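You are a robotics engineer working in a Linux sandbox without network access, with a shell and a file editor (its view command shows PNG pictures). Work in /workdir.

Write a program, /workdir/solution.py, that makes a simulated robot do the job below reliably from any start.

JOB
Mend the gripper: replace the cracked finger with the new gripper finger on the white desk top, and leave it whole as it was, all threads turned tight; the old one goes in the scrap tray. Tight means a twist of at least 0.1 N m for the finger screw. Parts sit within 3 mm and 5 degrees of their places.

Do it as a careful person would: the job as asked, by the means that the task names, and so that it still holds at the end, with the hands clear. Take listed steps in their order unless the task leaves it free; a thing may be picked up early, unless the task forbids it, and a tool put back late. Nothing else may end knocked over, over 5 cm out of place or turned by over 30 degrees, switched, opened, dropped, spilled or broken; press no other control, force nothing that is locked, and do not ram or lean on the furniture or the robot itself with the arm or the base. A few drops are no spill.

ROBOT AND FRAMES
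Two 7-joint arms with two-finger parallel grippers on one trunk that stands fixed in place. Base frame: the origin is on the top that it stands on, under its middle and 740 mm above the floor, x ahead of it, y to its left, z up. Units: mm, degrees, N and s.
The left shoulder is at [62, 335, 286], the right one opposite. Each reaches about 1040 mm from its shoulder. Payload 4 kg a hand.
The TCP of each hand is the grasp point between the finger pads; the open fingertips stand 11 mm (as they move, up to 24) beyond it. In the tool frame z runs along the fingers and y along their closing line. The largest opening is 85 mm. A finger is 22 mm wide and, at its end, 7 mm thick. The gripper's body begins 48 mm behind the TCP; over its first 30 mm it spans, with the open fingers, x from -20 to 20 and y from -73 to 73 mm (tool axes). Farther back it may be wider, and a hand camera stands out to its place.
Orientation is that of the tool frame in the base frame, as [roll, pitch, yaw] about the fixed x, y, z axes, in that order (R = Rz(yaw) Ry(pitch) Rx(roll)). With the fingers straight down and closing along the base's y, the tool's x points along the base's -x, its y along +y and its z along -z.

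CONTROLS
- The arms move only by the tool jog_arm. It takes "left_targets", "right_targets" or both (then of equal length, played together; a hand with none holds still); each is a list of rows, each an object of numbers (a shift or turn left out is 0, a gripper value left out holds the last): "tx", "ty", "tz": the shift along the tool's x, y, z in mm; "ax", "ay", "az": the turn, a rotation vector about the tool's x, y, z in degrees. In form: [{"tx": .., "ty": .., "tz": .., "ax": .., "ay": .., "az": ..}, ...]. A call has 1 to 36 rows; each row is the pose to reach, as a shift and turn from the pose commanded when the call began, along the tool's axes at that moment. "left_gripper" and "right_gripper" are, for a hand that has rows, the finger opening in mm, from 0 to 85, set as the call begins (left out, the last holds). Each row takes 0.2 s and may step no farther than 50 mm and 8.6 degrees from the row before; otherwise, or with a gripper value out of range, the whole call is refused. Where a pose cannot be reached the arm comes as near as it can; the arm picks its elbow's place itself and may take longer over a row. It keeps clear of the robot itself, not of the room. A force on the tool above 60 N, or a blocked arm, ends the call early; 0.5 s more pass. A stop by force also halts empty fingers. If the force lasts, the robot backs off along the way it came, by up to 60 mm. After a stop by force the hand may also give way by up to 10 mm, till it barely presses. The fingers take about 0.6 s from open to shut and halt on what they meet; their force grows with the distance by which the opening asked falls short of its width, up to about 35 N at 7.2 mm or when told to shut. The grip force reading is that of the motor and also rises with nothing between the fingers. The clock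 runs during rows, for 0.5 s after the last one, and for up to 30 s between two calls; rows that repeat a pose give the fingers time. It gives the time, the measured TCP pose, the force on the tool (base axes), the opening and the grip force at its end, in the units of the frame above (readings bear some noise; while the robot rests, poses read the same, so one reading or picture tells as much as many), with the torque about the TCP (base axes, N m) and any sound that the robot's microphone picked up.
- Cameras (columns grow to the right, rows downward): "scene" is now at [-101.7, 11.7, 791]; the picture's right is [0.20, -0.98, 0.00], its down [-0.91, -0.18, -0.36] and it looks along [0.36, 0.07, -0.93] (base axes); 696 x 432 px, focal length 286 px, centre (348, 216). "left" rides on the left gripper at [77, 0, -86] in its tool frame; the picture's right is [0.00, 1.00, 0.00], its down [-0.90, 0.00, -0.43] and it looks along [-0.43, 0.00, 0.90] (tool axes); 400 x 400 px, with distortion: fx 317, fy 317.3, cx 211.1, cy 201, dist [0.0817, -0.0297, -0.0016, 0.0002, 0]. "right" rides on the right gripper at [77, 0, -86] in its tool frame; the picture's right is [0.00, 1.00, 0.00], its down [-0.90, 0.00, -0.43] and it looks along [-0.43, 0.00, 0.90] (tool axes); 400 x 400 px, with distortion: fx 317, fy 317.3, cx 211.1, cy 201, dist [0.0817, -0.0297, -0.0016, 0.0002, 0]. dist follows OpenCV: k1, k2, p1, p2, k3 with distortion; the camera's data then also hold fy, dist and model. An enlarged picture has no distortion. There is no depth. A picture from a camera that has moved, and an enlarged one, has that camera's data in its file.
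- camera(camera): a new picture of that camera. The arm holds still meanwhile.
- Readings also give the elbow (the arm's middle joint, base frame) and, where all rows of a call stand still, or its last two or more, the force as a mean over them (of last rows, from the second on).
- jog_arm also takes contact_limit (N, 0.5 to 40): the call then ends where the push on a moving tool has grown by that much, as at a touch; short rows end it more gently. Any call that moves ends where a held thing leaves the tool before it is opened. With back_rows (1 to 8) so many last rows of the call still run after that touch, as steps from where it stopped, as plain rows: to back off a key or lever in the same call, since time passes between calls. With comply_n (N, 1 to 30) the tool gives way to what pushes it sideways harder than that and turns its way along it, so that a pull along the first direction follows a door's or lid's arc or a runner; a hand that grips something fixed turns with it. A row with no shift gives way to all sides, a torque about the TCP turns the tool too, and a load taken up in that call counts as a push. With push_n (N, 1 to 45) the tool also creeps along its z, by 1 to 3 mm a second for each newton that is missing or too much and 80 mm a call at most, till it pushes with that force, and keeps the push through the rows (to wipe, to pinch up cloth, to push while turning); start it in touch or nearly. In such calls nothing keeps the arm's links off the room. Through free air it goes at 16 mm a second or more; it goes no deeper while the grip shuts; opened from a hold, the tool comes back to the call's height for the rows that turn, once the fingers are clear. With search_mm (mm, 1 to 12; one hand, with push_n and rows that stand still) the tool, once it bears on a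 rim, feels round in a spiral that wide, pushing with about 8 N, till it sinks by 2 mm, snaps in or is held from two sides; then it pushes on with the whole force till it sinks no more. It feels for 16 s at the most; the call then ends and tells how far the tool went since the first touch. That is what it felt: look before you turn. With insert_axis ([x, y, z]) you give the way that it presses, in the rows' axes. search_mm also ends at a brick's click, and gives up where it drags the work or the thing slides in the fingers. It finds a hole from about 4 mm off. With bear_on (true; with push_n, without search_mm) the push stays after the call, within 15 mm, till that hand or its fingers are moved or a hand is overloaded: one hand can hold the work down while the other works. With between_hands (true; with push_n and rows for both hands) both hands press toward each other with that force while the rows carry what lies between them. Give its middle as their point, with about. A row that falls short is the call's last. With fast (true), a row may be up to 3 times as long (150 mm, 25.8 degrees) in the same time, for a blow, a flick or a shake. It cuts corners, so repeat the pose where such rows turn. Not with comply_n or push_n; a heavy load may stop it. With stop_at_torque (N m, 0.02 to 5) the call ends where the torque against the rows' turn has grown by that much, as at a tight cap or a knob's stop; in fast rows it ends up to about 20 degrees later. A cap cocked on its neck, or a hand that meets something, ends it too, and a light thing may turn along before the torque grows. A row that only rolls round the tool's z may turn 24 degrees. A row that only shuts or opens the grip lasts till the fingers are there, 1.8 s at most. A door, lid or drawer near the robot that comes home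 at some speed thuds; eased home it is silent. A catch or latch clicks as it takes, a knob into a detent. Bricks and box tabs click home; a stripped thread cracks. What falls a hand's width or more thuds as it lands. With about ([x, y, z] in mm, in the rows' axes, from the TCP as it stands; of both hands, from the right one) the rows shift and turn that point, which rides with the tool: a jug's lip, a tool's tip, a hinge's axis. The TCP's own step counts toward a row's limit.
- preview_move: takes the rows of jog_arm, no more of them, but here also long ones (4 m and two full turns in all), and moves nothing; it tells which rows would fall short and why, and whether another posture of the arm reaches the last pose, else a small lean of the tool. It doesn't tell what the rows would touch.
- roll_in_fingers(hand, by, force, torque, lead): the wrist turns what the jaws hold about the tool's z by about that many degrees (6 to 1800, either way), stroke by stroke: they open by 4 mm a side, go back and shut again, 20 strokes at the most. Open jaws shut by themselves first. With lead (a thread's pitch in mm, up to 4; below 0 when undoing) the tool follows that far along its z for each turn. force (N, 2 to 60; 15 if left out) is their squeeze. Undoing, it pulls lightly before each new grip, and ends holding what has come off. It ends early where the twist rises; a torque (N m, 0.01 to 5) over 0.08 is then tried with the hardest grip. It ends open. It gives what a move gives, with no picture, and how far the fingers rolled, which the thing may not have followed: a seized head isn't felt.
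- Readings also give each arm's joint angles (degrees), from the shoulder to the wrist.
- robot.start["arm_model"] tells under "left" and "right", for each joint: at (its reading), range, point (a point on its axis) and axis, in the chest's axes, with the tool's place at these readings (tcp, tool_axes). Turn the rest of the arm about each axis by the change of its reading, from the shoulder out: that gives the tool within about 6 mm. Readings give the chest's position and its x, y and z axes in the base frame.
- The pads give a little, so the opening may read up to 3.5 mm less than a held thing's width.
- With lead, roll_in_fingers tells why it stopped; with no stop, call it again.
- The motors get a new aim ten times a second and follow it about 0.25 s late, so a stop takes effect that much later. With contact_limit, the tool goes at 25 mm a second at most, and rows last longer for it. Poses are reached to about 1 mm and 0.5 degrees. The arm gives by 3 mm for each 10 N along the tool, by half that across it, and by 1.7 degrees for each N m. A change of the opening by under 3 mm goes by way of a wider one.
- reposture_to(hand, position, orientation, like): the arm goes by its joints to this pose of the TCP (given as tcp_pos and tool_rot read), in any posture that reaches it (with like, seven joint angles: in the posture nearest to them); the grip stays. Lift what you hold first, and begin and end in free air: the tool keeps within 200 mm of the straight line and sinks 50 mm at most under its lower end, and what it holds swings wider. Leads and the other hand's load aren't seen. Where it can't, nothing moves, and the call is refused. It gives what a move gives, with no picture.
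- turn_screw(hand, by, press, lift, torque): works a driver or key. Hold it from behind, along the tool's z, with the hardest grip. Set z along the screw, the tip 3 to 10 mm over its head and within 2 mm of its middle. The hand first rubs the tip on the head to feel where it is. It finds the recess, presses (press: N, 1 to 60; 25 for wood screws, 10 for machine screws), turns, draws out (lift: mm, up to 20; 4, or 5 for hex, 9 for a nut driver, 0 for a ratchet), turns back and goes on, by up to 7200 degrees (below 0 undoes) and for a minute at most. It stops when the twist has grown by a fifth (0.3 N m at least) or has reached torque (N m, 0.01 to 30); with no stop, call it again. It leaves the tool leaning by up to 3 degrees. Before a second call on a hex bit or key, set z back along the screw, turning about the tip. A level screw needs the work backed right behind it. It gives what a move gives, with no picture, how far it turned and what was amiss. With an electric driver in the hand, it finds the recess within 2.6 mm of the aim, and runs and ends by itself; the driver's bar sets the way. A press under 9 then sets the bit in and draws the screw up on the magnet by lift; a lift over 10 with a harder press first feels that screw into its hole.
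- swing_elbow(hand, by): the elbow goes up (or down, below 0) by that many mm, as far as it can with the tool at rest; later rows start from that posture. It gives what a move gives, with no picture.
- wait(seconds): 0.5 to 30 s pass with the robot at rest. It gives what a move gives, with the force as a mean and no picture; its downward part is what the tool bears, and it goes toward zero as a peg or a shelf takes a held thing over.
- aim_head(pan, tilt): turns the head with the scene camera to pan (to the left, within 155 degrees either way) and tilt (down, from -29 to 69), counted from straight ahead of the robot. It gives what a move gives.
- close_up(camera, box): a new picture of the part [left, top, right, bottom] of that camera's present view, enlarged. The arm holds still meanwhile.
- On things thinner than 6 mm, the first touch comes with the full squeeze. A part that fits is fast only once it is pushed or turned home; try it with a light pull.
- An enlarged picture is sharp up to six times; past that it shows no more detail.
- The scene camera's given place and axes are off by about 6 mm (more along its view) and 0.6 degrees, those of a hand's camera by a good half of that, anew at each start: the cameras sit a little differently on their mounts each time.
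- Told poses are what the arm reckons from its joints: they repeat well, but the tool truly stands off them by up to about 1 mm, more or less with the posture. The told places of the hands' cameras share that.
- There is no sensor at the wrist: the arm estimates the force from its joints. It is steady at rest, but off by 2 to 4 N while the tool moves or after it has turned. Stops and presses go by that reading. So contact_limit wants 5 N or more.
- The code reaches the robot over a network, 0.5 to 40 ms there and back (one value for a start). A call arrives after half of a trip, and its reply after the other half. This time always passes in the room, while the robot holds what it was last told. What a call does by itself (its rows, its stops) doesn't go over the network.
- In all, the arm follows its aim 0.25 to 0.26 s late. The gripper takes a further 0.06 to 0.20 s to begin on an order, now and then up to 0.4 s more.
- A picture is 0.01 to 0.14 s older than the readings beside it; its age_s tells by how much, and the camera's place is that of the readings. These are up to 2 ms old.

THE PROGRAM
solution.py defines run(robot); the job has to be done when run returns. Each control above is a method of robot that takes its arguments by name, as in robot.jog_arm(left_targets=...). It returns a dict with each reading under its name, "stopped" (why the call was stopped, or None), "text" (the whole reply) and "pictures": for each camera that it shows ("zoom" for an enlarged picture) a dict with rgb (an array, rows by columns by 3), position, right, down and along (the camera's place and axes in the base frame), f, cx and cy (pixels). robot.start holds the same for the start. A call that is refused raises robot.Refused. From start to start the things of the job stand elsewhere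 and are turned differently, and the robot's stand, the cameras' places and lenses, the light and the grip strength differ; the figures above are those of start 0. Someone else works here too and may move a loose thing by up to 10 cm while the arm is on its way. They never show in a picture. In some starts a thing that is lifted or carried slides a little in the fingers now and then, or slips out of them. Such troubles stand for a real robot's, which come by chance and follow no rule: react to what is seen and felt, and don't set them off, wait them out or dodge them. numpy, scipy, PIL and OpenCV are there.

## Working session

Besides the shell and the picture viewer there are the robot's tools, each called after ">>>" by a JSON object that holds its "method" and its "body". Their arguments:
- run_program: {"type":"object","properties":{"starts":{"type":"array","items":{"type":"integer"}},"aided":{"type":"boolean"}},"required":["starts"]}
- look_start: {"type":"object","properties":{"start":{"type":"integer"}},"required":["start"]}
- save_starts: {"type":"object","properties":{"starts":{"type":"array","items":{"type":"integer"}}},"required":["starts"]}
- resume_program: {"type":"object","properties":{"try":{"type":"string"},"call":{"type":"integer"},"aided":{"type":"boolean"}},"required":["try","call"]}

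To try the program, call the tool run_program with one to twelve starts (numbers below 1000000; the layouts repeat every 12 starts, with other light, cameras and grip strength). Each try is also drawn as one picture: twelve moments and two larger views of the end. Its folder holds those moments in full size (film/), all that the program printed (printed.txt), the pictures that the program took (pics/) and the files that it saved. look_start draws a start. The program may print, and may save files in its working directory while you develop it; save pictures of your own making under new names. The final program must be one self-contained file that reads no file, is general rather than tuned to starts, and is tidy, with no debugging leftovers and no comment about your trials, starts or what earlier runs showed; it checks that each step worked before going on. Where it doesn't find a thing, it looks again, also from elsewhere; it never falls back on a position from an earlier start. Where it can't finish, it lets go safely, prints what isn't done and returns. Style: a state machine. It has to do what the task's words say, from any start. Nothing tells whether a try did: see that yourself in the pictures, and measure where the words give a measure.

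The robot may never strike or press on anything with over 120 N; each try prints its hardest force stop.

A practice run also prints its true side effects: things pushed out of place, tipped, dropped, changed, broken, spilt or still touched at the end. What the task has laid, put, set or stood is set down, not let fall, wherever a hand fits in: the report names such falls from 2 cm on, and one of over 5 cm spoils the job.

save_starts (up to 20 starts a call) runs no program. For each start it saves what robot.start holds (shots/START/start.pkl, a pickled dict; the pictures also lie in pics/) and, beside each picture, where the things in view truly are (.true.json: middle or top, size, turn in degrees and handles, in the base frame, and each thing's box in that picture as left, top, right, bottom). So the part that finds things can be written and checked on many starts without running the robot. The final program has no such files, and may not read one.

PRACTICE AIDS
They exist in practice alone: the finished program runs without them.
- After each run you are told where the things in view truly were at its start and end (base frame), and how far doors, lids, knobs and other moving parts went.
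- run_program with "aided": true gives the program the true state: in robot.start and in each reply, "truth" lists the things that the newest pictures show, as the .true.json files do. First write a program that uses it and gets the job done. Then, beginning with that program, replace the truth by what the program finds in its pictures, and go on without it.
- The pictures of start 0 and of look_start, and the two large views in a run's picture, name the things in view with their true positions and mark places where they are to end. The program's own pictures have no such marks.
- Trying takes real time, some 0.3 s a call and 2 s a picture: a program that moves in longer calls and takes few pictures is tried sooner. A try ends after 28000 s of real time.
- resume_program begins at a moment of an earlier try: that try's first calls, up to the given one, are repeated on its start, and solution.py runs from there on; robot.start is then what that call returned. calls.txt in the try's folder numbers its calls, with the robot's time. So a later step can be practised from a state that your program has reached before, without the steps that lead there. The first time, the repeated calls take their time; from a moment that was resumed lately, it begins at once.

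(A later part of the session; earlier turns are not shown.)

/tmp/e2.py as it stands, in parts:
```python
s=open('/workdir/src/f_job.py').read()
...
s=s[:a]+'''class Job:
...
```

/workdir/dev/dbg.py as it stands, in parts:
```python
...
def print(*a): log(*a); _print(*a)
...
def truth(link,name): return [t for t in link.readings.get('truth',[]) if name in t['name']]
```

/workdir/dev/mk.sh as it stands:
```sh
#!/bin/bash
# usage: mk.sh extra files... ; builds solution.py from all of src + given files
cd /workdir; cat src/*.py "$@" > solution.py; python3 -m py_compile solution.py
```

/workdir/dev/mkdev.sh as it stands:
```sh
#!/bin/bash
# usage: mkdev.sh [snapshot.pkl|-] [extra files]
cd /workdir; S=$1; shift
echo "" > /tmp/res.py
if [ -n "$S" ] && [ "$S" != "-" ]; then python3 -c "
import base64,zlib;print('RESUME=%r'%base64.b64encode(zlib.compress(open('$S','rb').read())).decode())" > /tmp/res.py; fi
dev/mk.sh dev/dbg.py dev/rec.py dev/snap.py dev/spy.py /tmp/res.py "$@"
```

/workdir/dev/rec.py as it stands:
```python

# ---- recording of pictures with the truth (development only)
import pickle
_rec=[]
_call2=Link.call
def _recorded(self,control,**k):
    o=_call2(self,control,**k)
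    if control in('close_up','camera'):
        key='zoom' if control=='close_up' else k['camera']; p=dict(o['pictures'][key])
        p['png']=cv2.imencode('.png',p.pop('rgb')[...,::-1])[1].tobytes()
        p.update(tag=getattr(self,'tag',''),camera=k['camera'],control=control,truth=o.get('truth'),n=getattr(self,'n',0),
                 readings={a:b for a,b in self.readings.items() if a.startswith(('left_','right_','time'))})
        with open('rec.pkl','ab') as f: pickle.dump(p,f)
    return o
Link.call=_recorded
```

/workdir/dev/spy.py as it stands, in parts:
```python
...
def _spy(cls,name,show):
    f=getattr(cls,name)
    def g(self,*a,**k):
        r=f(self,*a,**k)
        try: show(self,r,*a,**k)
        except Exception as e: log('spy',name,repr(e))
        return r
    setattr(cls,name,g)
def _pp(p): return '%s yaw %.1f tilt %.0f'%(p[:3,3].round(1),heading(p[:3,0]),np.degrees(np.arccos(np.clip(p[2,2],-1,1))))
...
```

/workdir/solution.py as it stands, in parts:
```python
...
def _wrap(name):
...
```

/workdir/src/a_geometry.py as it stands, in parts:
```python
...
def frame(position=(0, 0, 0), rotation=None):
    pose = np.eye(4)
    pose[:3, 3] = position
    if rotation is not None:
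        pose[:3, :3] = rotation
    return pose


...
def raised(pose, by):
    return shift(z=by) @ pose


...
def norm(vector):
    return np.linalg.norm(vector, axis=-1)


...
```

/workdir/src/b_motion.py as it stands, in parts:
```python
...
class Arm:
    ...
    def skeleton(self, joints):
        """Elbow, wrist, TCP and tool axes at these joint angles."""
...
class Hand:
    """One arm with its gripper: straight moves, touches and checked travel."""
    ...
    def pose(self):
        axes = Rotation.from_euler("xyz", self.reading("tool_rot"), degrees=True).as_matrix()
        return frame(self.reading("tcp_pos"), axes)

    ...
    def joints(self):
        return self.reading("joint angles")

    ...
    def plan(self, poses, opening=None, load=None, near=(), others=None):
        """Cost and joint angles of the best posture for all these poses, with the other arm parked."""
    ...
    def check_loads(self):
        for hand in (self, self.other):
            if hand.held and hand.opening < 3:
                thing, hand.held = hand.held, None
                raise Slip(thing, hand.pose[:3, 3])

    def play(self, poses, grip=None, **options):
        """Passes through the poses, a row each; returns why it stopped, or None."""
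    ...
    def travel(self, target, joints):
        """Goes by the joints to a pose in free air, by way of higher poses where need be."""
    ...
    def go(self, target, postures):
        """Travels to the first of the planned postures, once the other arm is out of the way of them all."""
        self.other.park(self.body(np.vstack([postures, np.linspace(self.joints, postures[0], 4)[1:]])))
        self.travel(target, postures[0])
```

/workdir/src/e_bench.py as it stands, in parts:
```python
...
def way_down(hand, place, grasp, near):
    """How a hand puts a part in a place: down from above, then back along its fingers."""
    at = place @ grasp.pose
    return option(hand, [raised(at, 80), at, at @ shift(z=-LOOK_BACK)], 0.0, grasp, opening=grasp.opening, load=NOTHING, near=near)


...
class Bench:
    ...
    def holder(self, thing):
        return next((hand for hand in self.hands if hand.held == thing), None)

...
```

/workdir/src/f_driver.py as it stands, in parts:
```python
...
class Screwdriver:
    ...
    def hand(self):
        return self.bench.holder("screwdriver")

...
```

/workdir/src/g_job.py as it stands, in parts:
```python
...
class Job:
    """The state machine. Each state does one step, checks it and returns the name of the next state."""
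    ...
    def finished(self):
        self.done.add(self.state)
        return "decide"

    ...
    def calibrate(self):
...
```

```bash
cd /workdir && cat > dev/drop.py <<'EOF'

# ---- practice of the recovery: the fingers are opened on purpose during a carry (development only)
DROP={'rate':{}, 'rng':None, 'count':0}
_rep=Hand.reposture
def _dropping(self,target,joints):
    rng=DROP['rng']; rate=DROP['rate'].get(self.held,0)
    way=norm(target[:3,3]-self.pose[:3,3])
    if rate and self.stopover is None and not self.other.held==self.held and rng.uniform()<1-np.exp(-way*rate/1000):
        q=self.joints+rng.uniform(0.1,1)*(joints-self.joints)
        _rep(self,frame(*self.arm.skeleton(q)[2:]),q)
        thing,self.held=self.held,None; self.play([self.aim]*3,min(self.opening+14,85)); self.play([self.aim],0); DROP['count']+=1
        print('DROP',thing,'at',self.pose[:3,3]); self.held=thing; self.check_loads()
    return _rep(self,target,joints)
Hand.reposture=_dropping
def _seed(job): DROP['rng']=np.random.default_rng(int(abs(job.bench.link.robot.start['pictures']['scene']['position'][0])*10)+SALT)
def _true(b,name): return [(t['centre'],t.get('yaw'),t.get('tilt')) for t in truth(b.link,name)]
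_spy(Bench,'search',lambda s,r,t,*a: print('FOUND',t,_pp(s.places[t]),'z',s.places[t][:3,2],'truth',[x for x in _true(s,{'new finger':'gripper finger','old finger':'cracked'}.get(t,t)) if abs(x[0][2]-109)>1 and abs(x[0][2]-77)>1]))
SALT=0
EOF
cat > dev/x2.py <<'EOF'

def PATCH(job):
    _seed(job); DROP['rate']={'new finger':5}
    steps=Job.steps
    Job.steps=lambda self:[s for s in steps(self) if s[0] in('rise','survey','calibrate','take_new_finger')]
    def fit(self):
        b=self.bench; hand=b.holder('new finger')
        if DROP['count']>=4 or b.link.readings['time_s']>520: return 'done'
        self.visits.clear()
        there=way_down(hand,raised(b.seats[hand],30),hand.grasp,['seat']); hand.go(there.poses[0],there.joints)
        hand.travel(raised(there.poses[0],20),there.joints[0])
        far=hand.plan([hand.home])[1]; hand.travel(hand.home,far[0])
        return 'decide'
    Job.fit_new_finger=fit; _wrap('fit_new_finger')
    def cal(self):
        for h in self.bench.hands: self.bench.calibrate(h)
        return self.finished()
EOF
dev/mkdev.sh - dev/drop.py dev/x2.py
```

```text
(no output)
```

>>> {"method": "run_program", "body": {"starts": [48,49,50,64,68,55], "aided": true}}

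```text
start 48: the program ran to its end; ended at 624 s after 328 calls; force stops 0; side effects: gr finger on the floor; picture: runs/049_start48/film.png
truly, at the start (base frame, mm): gripper finger middle [174.0, -121.0, 35.0], turned 86.0 degrees; gripper finger middle [110.0, -29.0, 109.0], turned -90.0 degrees; cracked finger middle [110.0, 69.0, 109.0], turned 90.0 degrees; scrap tray top [45.0, -176.0, 4.0], turned 39.0 degrees; screw holder middle [247.0, 50.0, 7.0], turned 54.0 degrees
truly, at the end (base frame, mm): gripper finger middle [807.0, -359.0, -728.0], turned 114.0 degrees; gripper finger middle [110.0, -29.0, 109.0], turned -90.0 degrees; finger screw middle [110.0, -27.0, 77.0], turned 90.0 degrees; finger screw middle [110.0, -49.0, 77.0], turned 90.0 degrees; cracked finger middle [110.0, 69.0, 109.0], turned 90.0 degrees; scrap tray top [45.0, -176.0, 4.0], turned 39.0 degrees
== rise call 0 t 0 cpu 0
== survey call 4 t 18 cpu 1
FOUND seat [111.6  86.3  74. ] yaw 90.8 tilt 0 z [0. 0. 1.] truth []
FOUND new finger [ 176.7 -101.9    0. ] yaw 84.8 tilt 0 z [0. 0. 1.] truth [([174.0, -121.0, 35.0], 86.0, 0)]
FOUND screwdriver [298.4 193.8  17.7] yaw 176.9 tilt 3 z [-0.05  0.    1.  ] truth []
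== calibrate call 12 t 19 cpu 2
CAL left [110.1  70.   74. ] yaw 90.2 tilt 0 [-2.69 -2.85  0.9  -0.31 -0.08  0.07]
CAL right [109.   68.2  74. ] yaw 90.0 tilt 0 [ 1.23 -0.11 -1.58 -0.35  0.27  0.05]
== take_new_finger call 37 t 80 cpu 5
GOT new finger right UPRIGHT_GRASPS[2] op 21.9 at [ 173.4 -122.6    0. ] yaw 86.6 tilt 0 stopover False
== fit_new_finger call 47 t 94 cpu 6
== fit_new_finger call 51 t 103 cpu 6
DROP new finger at [ 344.3 -123.7  368.2]
fit_new_finger: the new finger has slipped out of the fingers
== recover call 54 t 107 cpu 7
== find_lost call 55 t 108 cpu 7
find_lost: the new finger is nowhere to be seen
== recover call 100 t 179 cpu 15
== find_lost call 100 t 179 cpu 15
FOUND new finger [-166.1  228.2    0. ] yaw 139.2 tilt 0 z [0. 0. 1.] truth [([807.0, -359.0, -728.0], 114.0, 91)]
== take_new_finger call 130 t 224 cpu 22
take_new_finger: the new finger is nowhere to be seen
== recover call 193 t 354 cpu 35
== take_new_finger call 193 t 354 cpu 35
take_new_finger: the new finger is nowhere to be seen
== recover call 260 t 488 cpu 48
== take_new_finger call 260 t 488 cpu 48
take_new_finger: the new finger is nowhere to be seen
== recover call 327 t 622 cpu 61
== give_up call 327 t 622 cpu 61
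Not done: fit the new finger.
end call 328 t 624.1

start 49: the program ran to its end; ended at 403 s after 222 calls; force stops 0; side effects: gr finger on the floor; picture: runs/049_start49/film.png
truly, at the start (base frame, mm): gripper finger middle [44.0, 112.0, 35.0], turned -66.0 degrees; gripper finger middle [190.0, 29.0, 109.0], turned 90.0 degrees; cracked finger middle [190.0, -69.0, 109.0], turned -90.0 degrees; scrap tray top [213.0, 232.0, 4.0], turned -92.0 degrees; leaflet middle [464.0, -40.0, 133.0], turned -83.0 degrees; tape measure middle [760.0, 440.0, 33.0], turned 115.0 degrees; scrap tray middle [213.0, 232.0, 14.0], turned -92.0 degrees; cross screwdriver middle [209.0, -229.0, 15.0], turned -33.0 degrees
truly, at the end (base frame, mm): gripper finger middle [-226.0, 486.0, -708.0], turned -60.0 degrees; gripper finger middle [190.0, 29.0, 109.0], turned 90.0 degrees; finger screw middle [190.0, -67.0, 77.0], turned -90.0 degrees; finger screw middle [190.0, -89.0, 77.0], turned -90.0 degrees; cracked finger middle [190.0, -69.0, 109.0], turned -90.0 degrees; scrap tray top [213.0, 232.0, 4.0], turned -92.0 degrees; leaflet middle [464.0, -40.0, 133.0], turned -83.0 degrees; safety goggles middle [530.0, -460.0, 37.0], turned -105.0 degrees
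== rise call 0 t 0 cpu 0
== survey call 5 t 20 cpu 0
FOUND seat [187. -72.  74.] yaw -91.2 tilt 0 z [0. 0. 1.] truth []
FOUND new finger [ 44.5 112.4   0. ] yaw -65.2 tilt 0 z [0. 0. 1.] truth [([44.0, 112.0, 35.0], -66.0, 0)]
FOUND screwdriver [ 119.6 -171.9   18. ] yaw -33.8 tilt 3 z [ 0.04 -0.03  1.  ] truth []
== calibrate call 13 t 21 cpu 4
CAL right [190.5 -70.4  74. ] yaw -90.2 tilt 0 [-4.4  -0.81 -3.87 -0.12 -0.04  0.21]
CAL left [190.6 -69.8  74. ] yaw -90.3 tilt 0 [-2.67 -1.4  -2.94 -0.05  0.21  0.2 ]
== take_new_finger call 40 t 83 cpu 7
GOT new finger right UPRIGHT_GRASPS[1] op 22.1 at [ 44.5 111.4   0. ] yaw -66.0 tilt 0 stopover False
== fit_new_finger call 51 t 104 cpu 8
DROP new finger at [124.4  70.1 280. ]
fit_new_finger: the new finger has slipped out of the fingers
== recover call 54 t 108 cpu 8
== find_lost call 55 t 109 cpu 8
find_lost: the new finger is nowhere to be seen
== recover call 103 t 190 cpu 18
== find_lost call 103 t 190 cpu 18
find_lost: the new finger is nowhere to be seen
== recover call 162 t 294 cpu 29
== find_lost call 162 t 294 cpu 29
find_lost: the new finger is nowhere to be seen
== recover call 221 t 400 cpu 42
== give_up call 221 t 400 cpu 42
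Not done: fit the new finger.
end call 222 t 402.6

start 50: the program ran to its end; ended at 112 s after 70 calls; force stops 0; side effects: none; picture: runs/049_start50/film.png
truly, at the start (base frame, mm): gripper finger middle [116.0, -109.0, 35.0], turned -176.0 degrees; gripper finger middle [190.0, -171.0, 109.0], turned 90.0 degrees; cracked finger middle [190.0, -269.0, 109.0], turned -90.0 degrees; scrap tray top [246.0, 14.0, 4.0], turned -85.0 degrees; safety goggles middle [530.0, -660.0, 37.0], turned -105.0 degrees; leaflet middle [485.0, -238.0, 133.0], turned -83.0 degrees; scrap tray middle [246.0, 14.0, 14.0], turned -85.0 degrees; cross screwdriver middle [189.0, -438.0, 15.0], turned -2.0 degrees
truly, at the end (base frame, mm): gripper finger middle [237.0, -443.0, 13.0], turned -67.0 degrees; gripper finger middle [190.0, -171.0, 109.0], turned 90.0 degrees; finger screw middle [190.0, -267.0, 77.0], turned -90.0 degrees; finger screw middle [190.0, -289.0, 77.0], turned -90.0 degrees; cracked finger middle [190.0, -269.0, 109.0], turned -90.0 degrees; scrap tray top [246.0, 14.0, 4.0], turned -85.0 degrees; cross screwdriver middle [189.0, -438.0, 15.0], turned -2.0 degrees
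== rise call 0 t 0 cpu 0
== survey call 4 t 17 cpu 1
FOUND seat [ 185.9 -270.5   74. ] yaw -91.5 tilt 0 z [0. 0. 1.] truth []
FOUND new finger [ 115.3 -111.3    0. ] yaw -177.0 tilt 0 z [0. 0. 1.] truth [([116.0, -109.0, 35.0], -176.0, 0)]
FOUND screwdriver [  78.7 -433.    17.7] yaw -3.4 tilt 3 z [ 0.05 -0.    1.  ] truth []
== calibrate call 14 t 18 cpu 3
CAL right [ 190.1 -270.2   74. ] yaw -90.0 tilt 0 [ 0.52 -0.3  -2.1   0.57  0.34  0.18]
   REFUSED reposture_to reposture_to was refused: it found no way there; nothing moved
   REFUSED reposture_to reposture_to was refused: it found no way there; nothing moved
   REFUSED reposture_to reposture_to was refused: it found no way there; nothing moved
   REFUSED reposture_to reposture_to was refused: it found no way there; nothing moved
CAL left [ 190.5 -268.2   74. ] yaw -89.8 tilt 0 [-0.34  1.42  0.75  0.64 -0.32 -0.13]
== take_new_finger call 42 t 82 cpu 6
GOT new finger left UPRIGHT_GRASPS[0] op 21.8 at [ 116.7 -108.1    0. ] yaw -175.8 tilt 0 stopover False
== fit_new_finger call 53 t 96 cpu 7
DROP new finger at [ 192.3 -236.7  264. ]
fit_new_finger: the new finger has slipped out of the fingers
== recover call 58 t 106 cpu 7
== find_lost call 59 t 107 cpu 7
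FOUND new finger [ 211.7 -466.5   12. ] yaw -58.2 tilt 90 z [0.85 0.53 0.  ] truth [([237.0, -443.0, 13.0], -67.0, 105)]
== take_new_finger call 66 t 112 cpu 9
take_new_finger: no arm can reach the new finger
== recover call 66 t 112 cpu 9
== take_new_finger call 66 t 112 cpu 9
take_new_finger: no arm can reach the new finger
== recover call 66 t 112 cpu 10
== take_new_finger call 66 t 112 cpu 10
take_new_finger: no arm can reach the new finger
== recover call 66 t 112 cpu 10
== take_new_finger call 66 t 112 cpu 10
take_new_finger: no arm can reach the new finger
== recover call 66 t 112 cpu 10
== take_new_finger call 66 t 112 cpu 10
take_new_finger: no arm can reach the new finger
== recover call 66 t 112 cpu 10
== take_new_finger call 66 t 112 cpu 10
take_new_finger: no arm can reach the new finger
== recover call 66 t 112 cpu 10
== take_new_finger call 66 t 112 cpu 10
take_new_finger: no arm can reach the new finger
== recover call 66 t 112 cpu 10
== take_new_finger call 66 t 112 cpu 10
take_new_finger: no arm can reach the new finger
== recover call 66 t 112 cpu 10
== give_up call 66 t 112 cpu 10
Not done: fit the new finger.
end call 66 t 112.3

start 64: the program ran to its end; ended at 438 s after 251 calls; force stops 0; side effects: gr finger is still touched; picture: runs/049_start64/film.png
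truly, at the start (base frame, mm): gripper finger middle [113.0, 12.0, 35.0], turned -32.0 degrees; gripper finger middle [190.0, -71.0, 109.0], turned 90.0 degrees; cracked finger middle [190.0, -169.0, 109.0], turned -90.0 degrees; scrap tray top [238.0, 148.0, 4.0], turned -106.0 degrees; leaflet middle [470.0, -38.0, 133.0], turned -80.0 degrees; safety goggles middle [530.0, -560.0, 37.0], turned -105.0 degrees; cross screwdriver middle [261.0, -330.0, 15.0], turned -7.0 degrees; leaflet middle [841.0, -120.0, 133.0], turned 90.0 degrees; scrap tray middle [238.0, 148.0, 14.0], turned -106.0 degrees
truly, at the end (base frame, mm): gripper finger middle [287.0, -260.0, 115.0], turned 180.0 degrees; gripper finger middle [190.0, -71.0, 109.0], turned 90.0 degrees; finger screw middle [190.0, -167.0, 77.0], turned -90.0 degrees; finger screw middle [190.0, -189.0, 77.0], turned -90.0 degrees; cracked finger middle [190.0, -169.0, 109.0], turned -90.0 degrees; scrap tray top [239.0, 148.0, 4.0], turned -106.0 degrees; cross screwdriver middle [261.0, -330.0, 15.0], turned -7.0 degrees; leaflet middle [506.0, -35.0, 133.0], turned -82.0 degrees; screw holder middle [13.0, -127.0, 7.0], turned -108.0 degrees; safety goggles middle [530.0, -560.0, 37.0], turned -105.0 degrees; scrap tray middle [239.0, 148.0, 14.0], turned -106.0 degrees
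] yaw -16.5 tilt 90 z [-0.28 -0.96  0.  ] truth [([181.0, 30.0, 12.0], -16.0, 91)]
== take_new_finger call 100 t 173 cpu 24
GOT new finger right FALLEN_GRASPS[20] op 14.5 at [190.5  61.7  12. ] yaw -16.6 tilt 90 stopover [293.3 -36.3  12. ] yaw 45.0 tilt 90
== stop_over call 110 t 190 cpu 26
== take_new_finger call 118 t 204 cpu 26
GOT new finger right FALLEN_GRASPS[19] op 14.5 at [290.2 -33.6  12. ] yaw 46.8 tilt 90 stopover [ 332. -160.    0.] yaw 0.0 tilt 0
== stop_over call 128 t 220 cpu 30
== take_new_finger call 137 t 238 cpu 30
GOT new finger left UPRIGHT_GRASPS[0] op 22.1 at [ 331.9 -159.5    0. ] yaw 1.3 tilt 0 stopover False
== fit_new_finger call 148 t 260 cpu 31
DROP new finger at [ 296.3 -128.2  233.6]
fit_new_finger: the new finger has slipped out of the fingers
== recover call 152 t 266 cpu 32
== find_lost call 153 t 266 cpu 32
FOUND new finger [ 317.3 -157.4   12. ] yaw -31.3 tilt 90 z [0.52 0.85 0.  ] truth [([343.0, -136.0, 12.0], -33.0, 91)]
== take_new_finger call 160 t 271 cpu 35
GOT new finger left FALLEN_GRASPS[12] op 14.5 at [ 322.6 -166.8   12. ] yaw -33.3 tilt 90 stopover [ 388. -380.    0.] yaw 180.0 tilt 0
== stop_over call 170 t 289 cpu 38
== take_new_finger call 178 t 307 cpu 38
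GOT new finger right UPRIGHT_GRASPS[5] op 22.4 at [ 386.8 -378.4    0. ] yaw 177.7 tilt 0 stopover False
== fit_new_finger call 189 t 326 cpu 39
DROP new finger at [ 235.2 -148.   270.6]
fit_new_finger: the new finger has slipped out of the fingers
== recover call 193 t 333 cpu 39
== find_lost call 194 t 334 cpu 39
FOUND new finger [329.2 -56.9  12. ] yaw 129.1 tilt 90 z [-0.78 -0.63  0.  ] truth [([309.0, -85.0, 12.0], 128.0, 91)]
== take_new_finger call 200 t 337 cpu 43
GOT new finger left FALLEN_GRASPS[11] op 14.5 at [336.  -65.3  12. ] yaw 127.6 tilt 90 stopover [ 313.3 -203.7   12. ] yaw -45.0 tilt 90
== stop_over call 211 t 358 cpu 45
== take_new_finger call 218 t 376 cpu 45
GOT new finger right FALLEN_GRASPS[12] op 14.5 at [ 310.1 -205.3   12. ] yaw -47.1 tilt 90 stopover [ 288. -260.    0.] yaw 180.0 tilt 0
== stop_over call 230 t 397 cpu 49
   REFUSED reposture_to reposture_to was refused: it found no way there; nothing moved
   REFUSED reposture_to reposture_to was refused: it found no way there; nothing moved
== take_new_finger call 238 t 414 cpu 49
GOT new finger left UPRIGHT_GRASPS[0] op 22.1 at [ 287.7 -260.3    0. ] yaw 179.6 tilt 0 stopover False
== fit_new_finger call 249 t 438 cpu 50
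Not done: fit the new finger.
end call 249 t 437.8

start 68: the program ran to its end; ended at 356 s after 225 calls; force stops 0; side effects: gr finger is still touched; picture: runs/049_start68/film.png
truly, at the start (base frame, mm): gripper finger middle [530.0, -203.0, 35.0], turned 33.0 degrees; gripper finger middle [410.0, 71.0, 109.0], turned -90.0 degrees; finger screw middle [410.0, 167.0, 77.0], turned 90.0 degrees; finger screw middle [410.0, 189.0, 77.0], turned 90.0 degrees; cracked finger middle [410.0, 169.0, 109.0], turned 90.0 degrees; scrap tray top [370.0, -132.0, 4.0], turned 91.0 degrees; scrap tray middle [370.0, -132.0, 14.0], turned 91.0 degrees; cross screwdriver middle [408.0, 358.0, 15.0], turned -173.0 degrees; leaflet middle [189.0, 39.0, 133.0], turned 87.0 degrees; screw holder middle [564.0, 54.0, 7.0], turned 64.0 degrees
truly, at the end (base frame, mm): gripper finger middle [508.0, -79.0, 115.0], turned 180.0 degrees; gripper finger middle [410.0, 71.0, 109.0], turned -90.0 degrees; finger screw middle [410.0, 167.0, 77.0], turned 90.0 degrees; finger screw middle [410.0, 189.0, 77.0], turned 90.0 degrees; cracked finger middle [410.0, 169.0, 109.0], turned 90.0 degrees; scrap tray top [370.0, -132.0, 4.0], turned 91.0 degrees; screw holder middle [564.0, 54.0, 7.0], turned 63.0 degrees; scrap tray middle [370.0, -132.0, 14.0], turned 91.0 degrees; leaflet middle [189.0, 39.0, 133.0], turned 87.0 degrees
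== stop_over call 72 t 123 cpu 10
== take_new_finger call 79 t 134 cpu 10
GOT new finger right FALLEN_GRASPS[12] op 14.3 at [ 489.6 -114.9   12. ] yaw 177.2 tilt 90 stopover [592. 160.   0.] yaw 0.0 tilt 0
== stop_over call 90 t 153 cpu 15
   REFUSED reposture_to reposture_to was refused: it found no way there; nothing moved
== take_new_finger call 98 t 173 cpu 15
GOT new finger left UPRIGHT_GRASPS[0] op 22.1 at [592.3 159.8   0. ] yaw -1.1 tilt 0 stopover False
== fit_new_finger call 109 t 191 cpu 16
DROP new finger at [523.4 144.5 322.7]
fit_new_finger: the new finger has slipped out of the fingers
== recover call 112 t 196 cpu 16
== find_lost call 113 t 198 cpu 16
FOUND new finger [515.4 160.2   0. ] yaw 17.8 tilt 0 z [0. 0. 1.] truth [([521.0, 154.0, 35.0], 20.0, 0)]
== take_new_finger call 119 t 201 cpu 17
GOT new finger left UPRIGHT_GRASPS[2] op 22.1 at [521.5 153.7   0. ] yaw 19.1 tilt 0 stopover False
== fit_new_finger call 129 t 213 cpu 18
DROP new finger at [497.2 147.3 177.5]
fit_new_finger: the new finger has slipped out of the fingers
== recover call 132 t 216 cpu 18
== find_lost call 133 t 218 cpu 18
FOUND new finger [542.6 133.4   0. ] yaw 3.1 tilt 0 z [0. 0. 1.] truth [([542.0, 133.0, 35.0], 3.0, 0)]
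== take_new_finger call 144 t 225 cpu 22
GOT new finger left UPRIGHT_GRASPS[0] op 22.1 at [543.2 133.    0. ] yaw 3.1 tilt 0 stopover False
== fit_new_finger call 154 t 237 cpu 23
DROP new finger at [457.4 136.9 285.1]
fit_new_finger: the new finger has slipped out of the fingers
== recover call 158 t 244 cpu 23
== find_lost call 159 t 245 cpu 23
FOUND new finger [565.3   2.5  12. ] yaw 50.3 tilt 90 z [-0.77  0.64  0.  ] truth [([546.0, 16.0, 12.0], 49.0, 91)]
== take_new_finger call 165 t 250 cpu 24
GOT new finger right FALLEN_GRASPS[11] op 14.3 at [572.4  -7.1  12. ] yaw 49.5 tilt 90 stopover [561.5 -68.   12. ] yaw 90.0 tilt 90
== stop_over call 175 t 265 cpu 27
== take_new_finger call 182 t 276 cpu 27
take_new_finger: the left hand shut to 0 mm and has not got the new finger
== recover call 192 t 295 cpu 33
== take_new_finger call 193 t 296 cpu 33
GOT new finger left FALLEN_GRASPS[13] op 14.3 at [ 533.6 -154.6   12. ] yaw 89.4 tilt 90 stopover [508. -80.   0.] yaw 180.0 tilt 0
== stop_over call 206 t 327 cpu 45
== take_new_finger call 214 t 342 cpu 45
GOT new finger left UPRIGHT_GRASPS[1] op 22.1 at [509.8 -79.8   0. ] yaw 179.4 tilt 0 stopover False
== fit_new_finger call 224 t 356 cpu 47
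Not done: fit the new finger.
end call 224 t 356.0

start 55: the program ran to its end; ended at 391 s after 231 calls; force stops 0; side effects: none; picture: runs/049_start55/film.png
truly, at the start (base frame, mm): gripper finger middle [83.0, 78.0, 35.0], turned -1.0 degrees; gripper finger middle [140.0, -21.0, 109.0], turned 90.0 degrees; cracked finger middle [140.0, -119.0, 109.0], turned -90.0 degrees; scrap tray top [208.0, 186.0, 4.0], turned -101.0 degrees; leaflet middle [442.0, -60.0, 133.0], turned -80.0 degrees; scrap tray middle [208.0, 186.0, 14.0], turned -101.0 degrees; safety goggles middle [480.0, -510.0, 37.0], turned -105.0 degrees; tape measure middle [710.0, 390.0, 33.0], turned 115.0 degrees
truly, at the end (base frame, mm): gripper finger middle [146.0, -65.0, 179.0], turned -65.0 degrees; gripper finger middle [140.0, -21.0, 109.0], turned 90.0 degrees; finger screw middle [140.0, -23.0, 77.0], turned -90.0 degrees; finger screw middle [140.0, -1.0, 77.0], turned -90.0 degrees; finger screw middle [140.0, -117.0, 77.0], turned -90.0 degrees; finger screw middle [140.0, -139.0, 77.0], turned -90.0 degrees; cracked finger middle [140.0, -119.0, 109.0], turned -90.0 degrees; scrap tray top [208.0, 186.0, 4.0], turned -101.0 degrees; leaflet middle [442.0, -60.0, 133.0], turned -80.0 degrees
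== rise call 0 t 0 cpu 0
== survey call 4 t 18 cpu 1
FOUND seat [ 138.5 -119.2   74. ] yaw -91.1 tilt 0 z [0. 0. 1.] truth []
FOUND new finger [85.4 77.3  0. ] yaw -2.2 tilt 0 z [0. 0. 1.] truth [([83.0, 78.0, 35.0], -1.0, 0)]
FOUND screwdriver [ -12.7 -220.2   17.8] yaw 1.8 tilt 3 z [0.05 0.   1.  ] truth []
== calibrate call 12 t 20 cpu 5
CAL right [ 139.9 -118.3   74. ] yaw -90.3 tilt 0 [-0.55 -0.39 -7.46  0.14  0.14  0.08]
CAL left [ 140.5 -120.5   74. ] yaw -89.8 tilt 0 [ 2.16  2.33  2.33 -0.34  0.07 -0.15]
== take_new_finger call 37 t 81 cpu 8
GOT new finger right UPRIGHT_GRASPS[10] op 21.9 at [80.7 79.3  0. ] yaw -0.8 tilt 0 stopover [ 92. 160.   0.] yaw 0.0 tilt 0
== stop_over call 48 t 103 cpu 12
== take_new_finger call 56 t 114 cpu 12
GOT new finger right UPRIGHT_GRASPS[0] op 21.9 at [ 93.1 160.2   0. ] yaw -0.7 tilt 0 stopover False
== fit_new_finger call 66 t 126 cpu 13
DROP new finger at [143.7 -51.4 283.8]
fit_new_finger: the new finger has slipped out of the fingers
== recover call 69 t 133 cpu 13
== find_lost call 70 t 134 cpu 13
find_lost: the new finger is nowhere to be seen
== recover call 120 t 223 cpu 21
== find_lost call 120 t 223 cpu 21
find_lost: the new finger is nowhere to be seen
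== recover call 176 t 310 cpu 30
== find_lost call 176 t 310 cpu 30
find_lost: the new finger is nowhere to be seen
== recover call 230 t 389 cpu 40
== give_up call 230 t 389 cpu 40
Not done: fit the new finger.
end call 231 t 391.5
```

```bash
cd /workdir; cat dev/c1.py; python3 dev/c1.py 2>&1 | tail -20
```

```text
import re,glob,sys,numpy as np
from collections import OrderedDict
for f in sorted(glob.glob('/workdir/runs/'+sys.argv[1]+'/log.txt')):
    last={}; st=None; D=OrderedDict(); T=OrderedDict(); t0=0
    for l in open(f):
        if l.startswith('=='): st=l.split()[1]
        m=re.match(r'\s+(\d+) (\w+) t ([\d.]+) (\w) \[(.*?)\] .* op ([\d.]+) ([\d.]+)',l)
        if m:
            p=np.array(eval(m[5])); h=m[4]; held=float(m[7])>15 and float(m[6])>3
            if h in last and last[h][1]:
                d=np.linalg.norm(p-last[h][0]); k=st[:9]+('' if float(last[h][2])<26 or 'driver' in st or 'screws' in st else '*')
                if d>12: D[k]=D.get(k,0)+d
            last[h]=(p,held,m[6])
    print(f.split('/')[-2],round(sum(D.values())),' '.join(f'{k}:{v:.0f}' for k,v in D.items()))
Traceback (most recent call last):
  File "/workdir/dev/c1.py", line 3, in <module>
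    for f in sorted(glob.glob('/workdir/runs/'+sys.argv[1]+'/log.txt')):
                                               ~~~~~~~~^^^
IndexError: list index out of range
```

View /workdir/runs/049_start55/film.png

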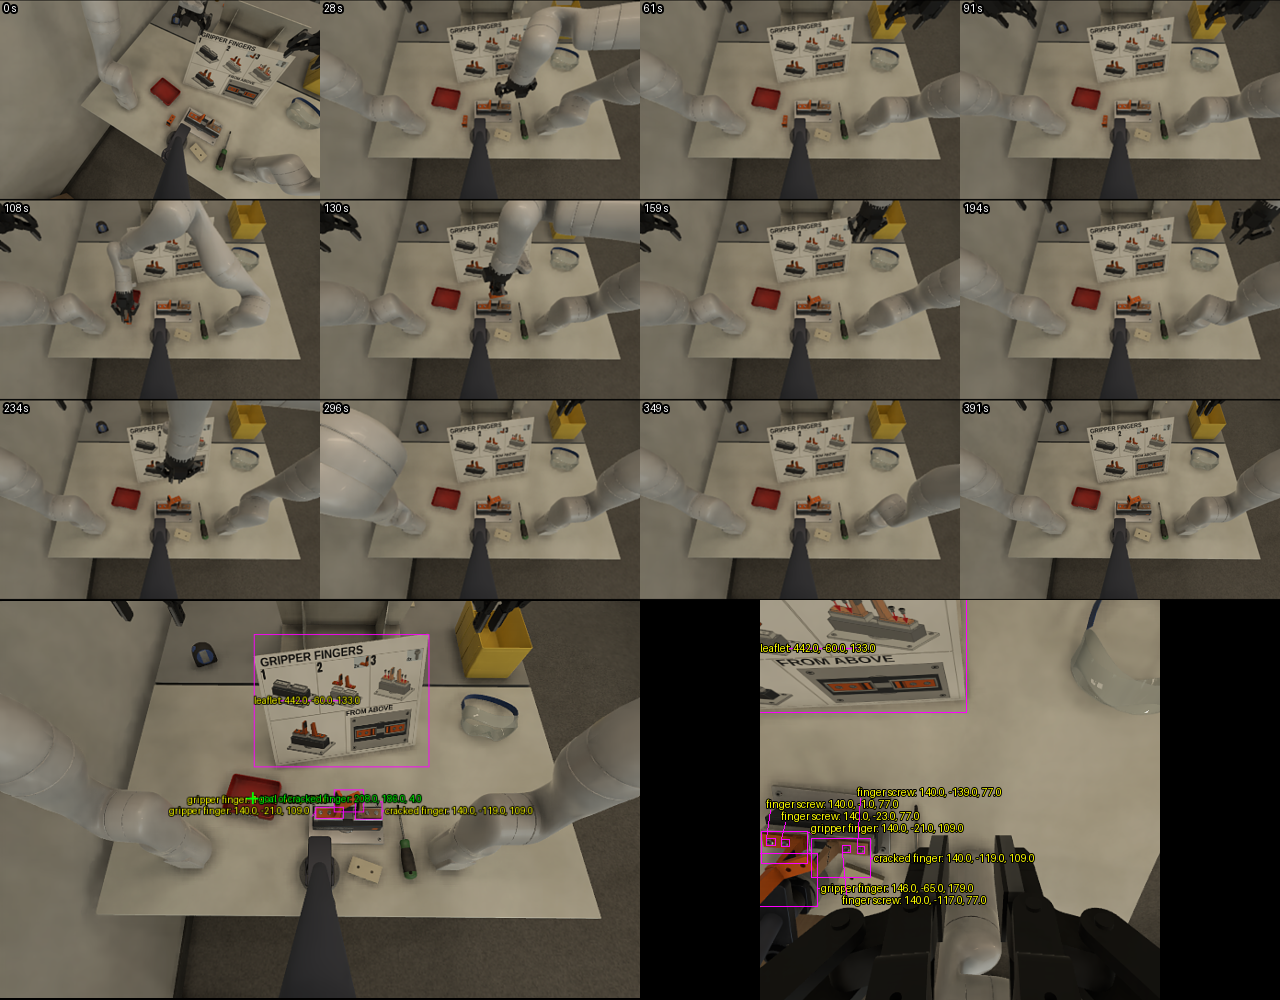

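```bash
cd /workdir; wc -l src/*.py; ls dev; ls runs | tail -20; cat dev/mk.sh dev/mkdev.sh
```

```text
   127 src/a_geometry.py
   431 src/b_motion.py
   447 src/c_vision.py
    87 src/d_parts.py
   333 src/e_bench.py
   291 src/f_driver.py
   420 src/g_job.py
  2136 total
c1.py
data.py
dbg.py
drop.py
e1.py
e10.py
e11.py
e12.py
e13.py
e14.py
e15.py
e16.py
e17.py
e18.py
e19.py
e2.py
e20.py
e21.py
e3.py
e4.py
e5.py
e6.py
e7.py
e8.py
e9.py
env.py
g1.py
g2.py
g3.py
k1.py
k2.py
lib.py
mk.sh
mkdev.sh
p1.py
p2.py
p3.py
p4.py
p5.py
p6.py
rec.py
res.py
snap.py
spy.py
src_046
src_mid
sub.py
t1.py
v1.py
v2.py
v3.py
v4.py
v4.sh
v5.py
v6.py
v7.py
v8.py
v9.py
x1.py
x2.py
045_start54
045_start55
045_start57
045_start58
046_start48
046_start49
046_start50
046_start53
046_start59
046_start63
046_start64
046_start68
047_start49
048_start49
049_start48
049_start49
049_start50
049_start55
049_start64
049_start68
#!/bin/bash
# usage: mk.sh extra files... ; builds solution.py from all of src + given files
cd /workdir; cat src/*.py "$@" > solution.py; python3 -m py_compile solution.py
#!/bin/bash
# usage: mkdev.sh [snapshot.pkl|-] [extra files]
cd /workdir; S=$1; shift
echo "" > /tmp/res.py
if [ -n "$S" ] && [ "$S" != "-" ]; then python3 -c "
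import base64,zlib;print('RESUME=%r'%base64.b64encode(zlib.compress(open('$S','rb').read())).decode())" > /tmp/res.py; fi
dev/mk.sh dev/dbg.py dev/rec.py dev/snap.py dev/spy.py /tmp/res.py "$@"
```

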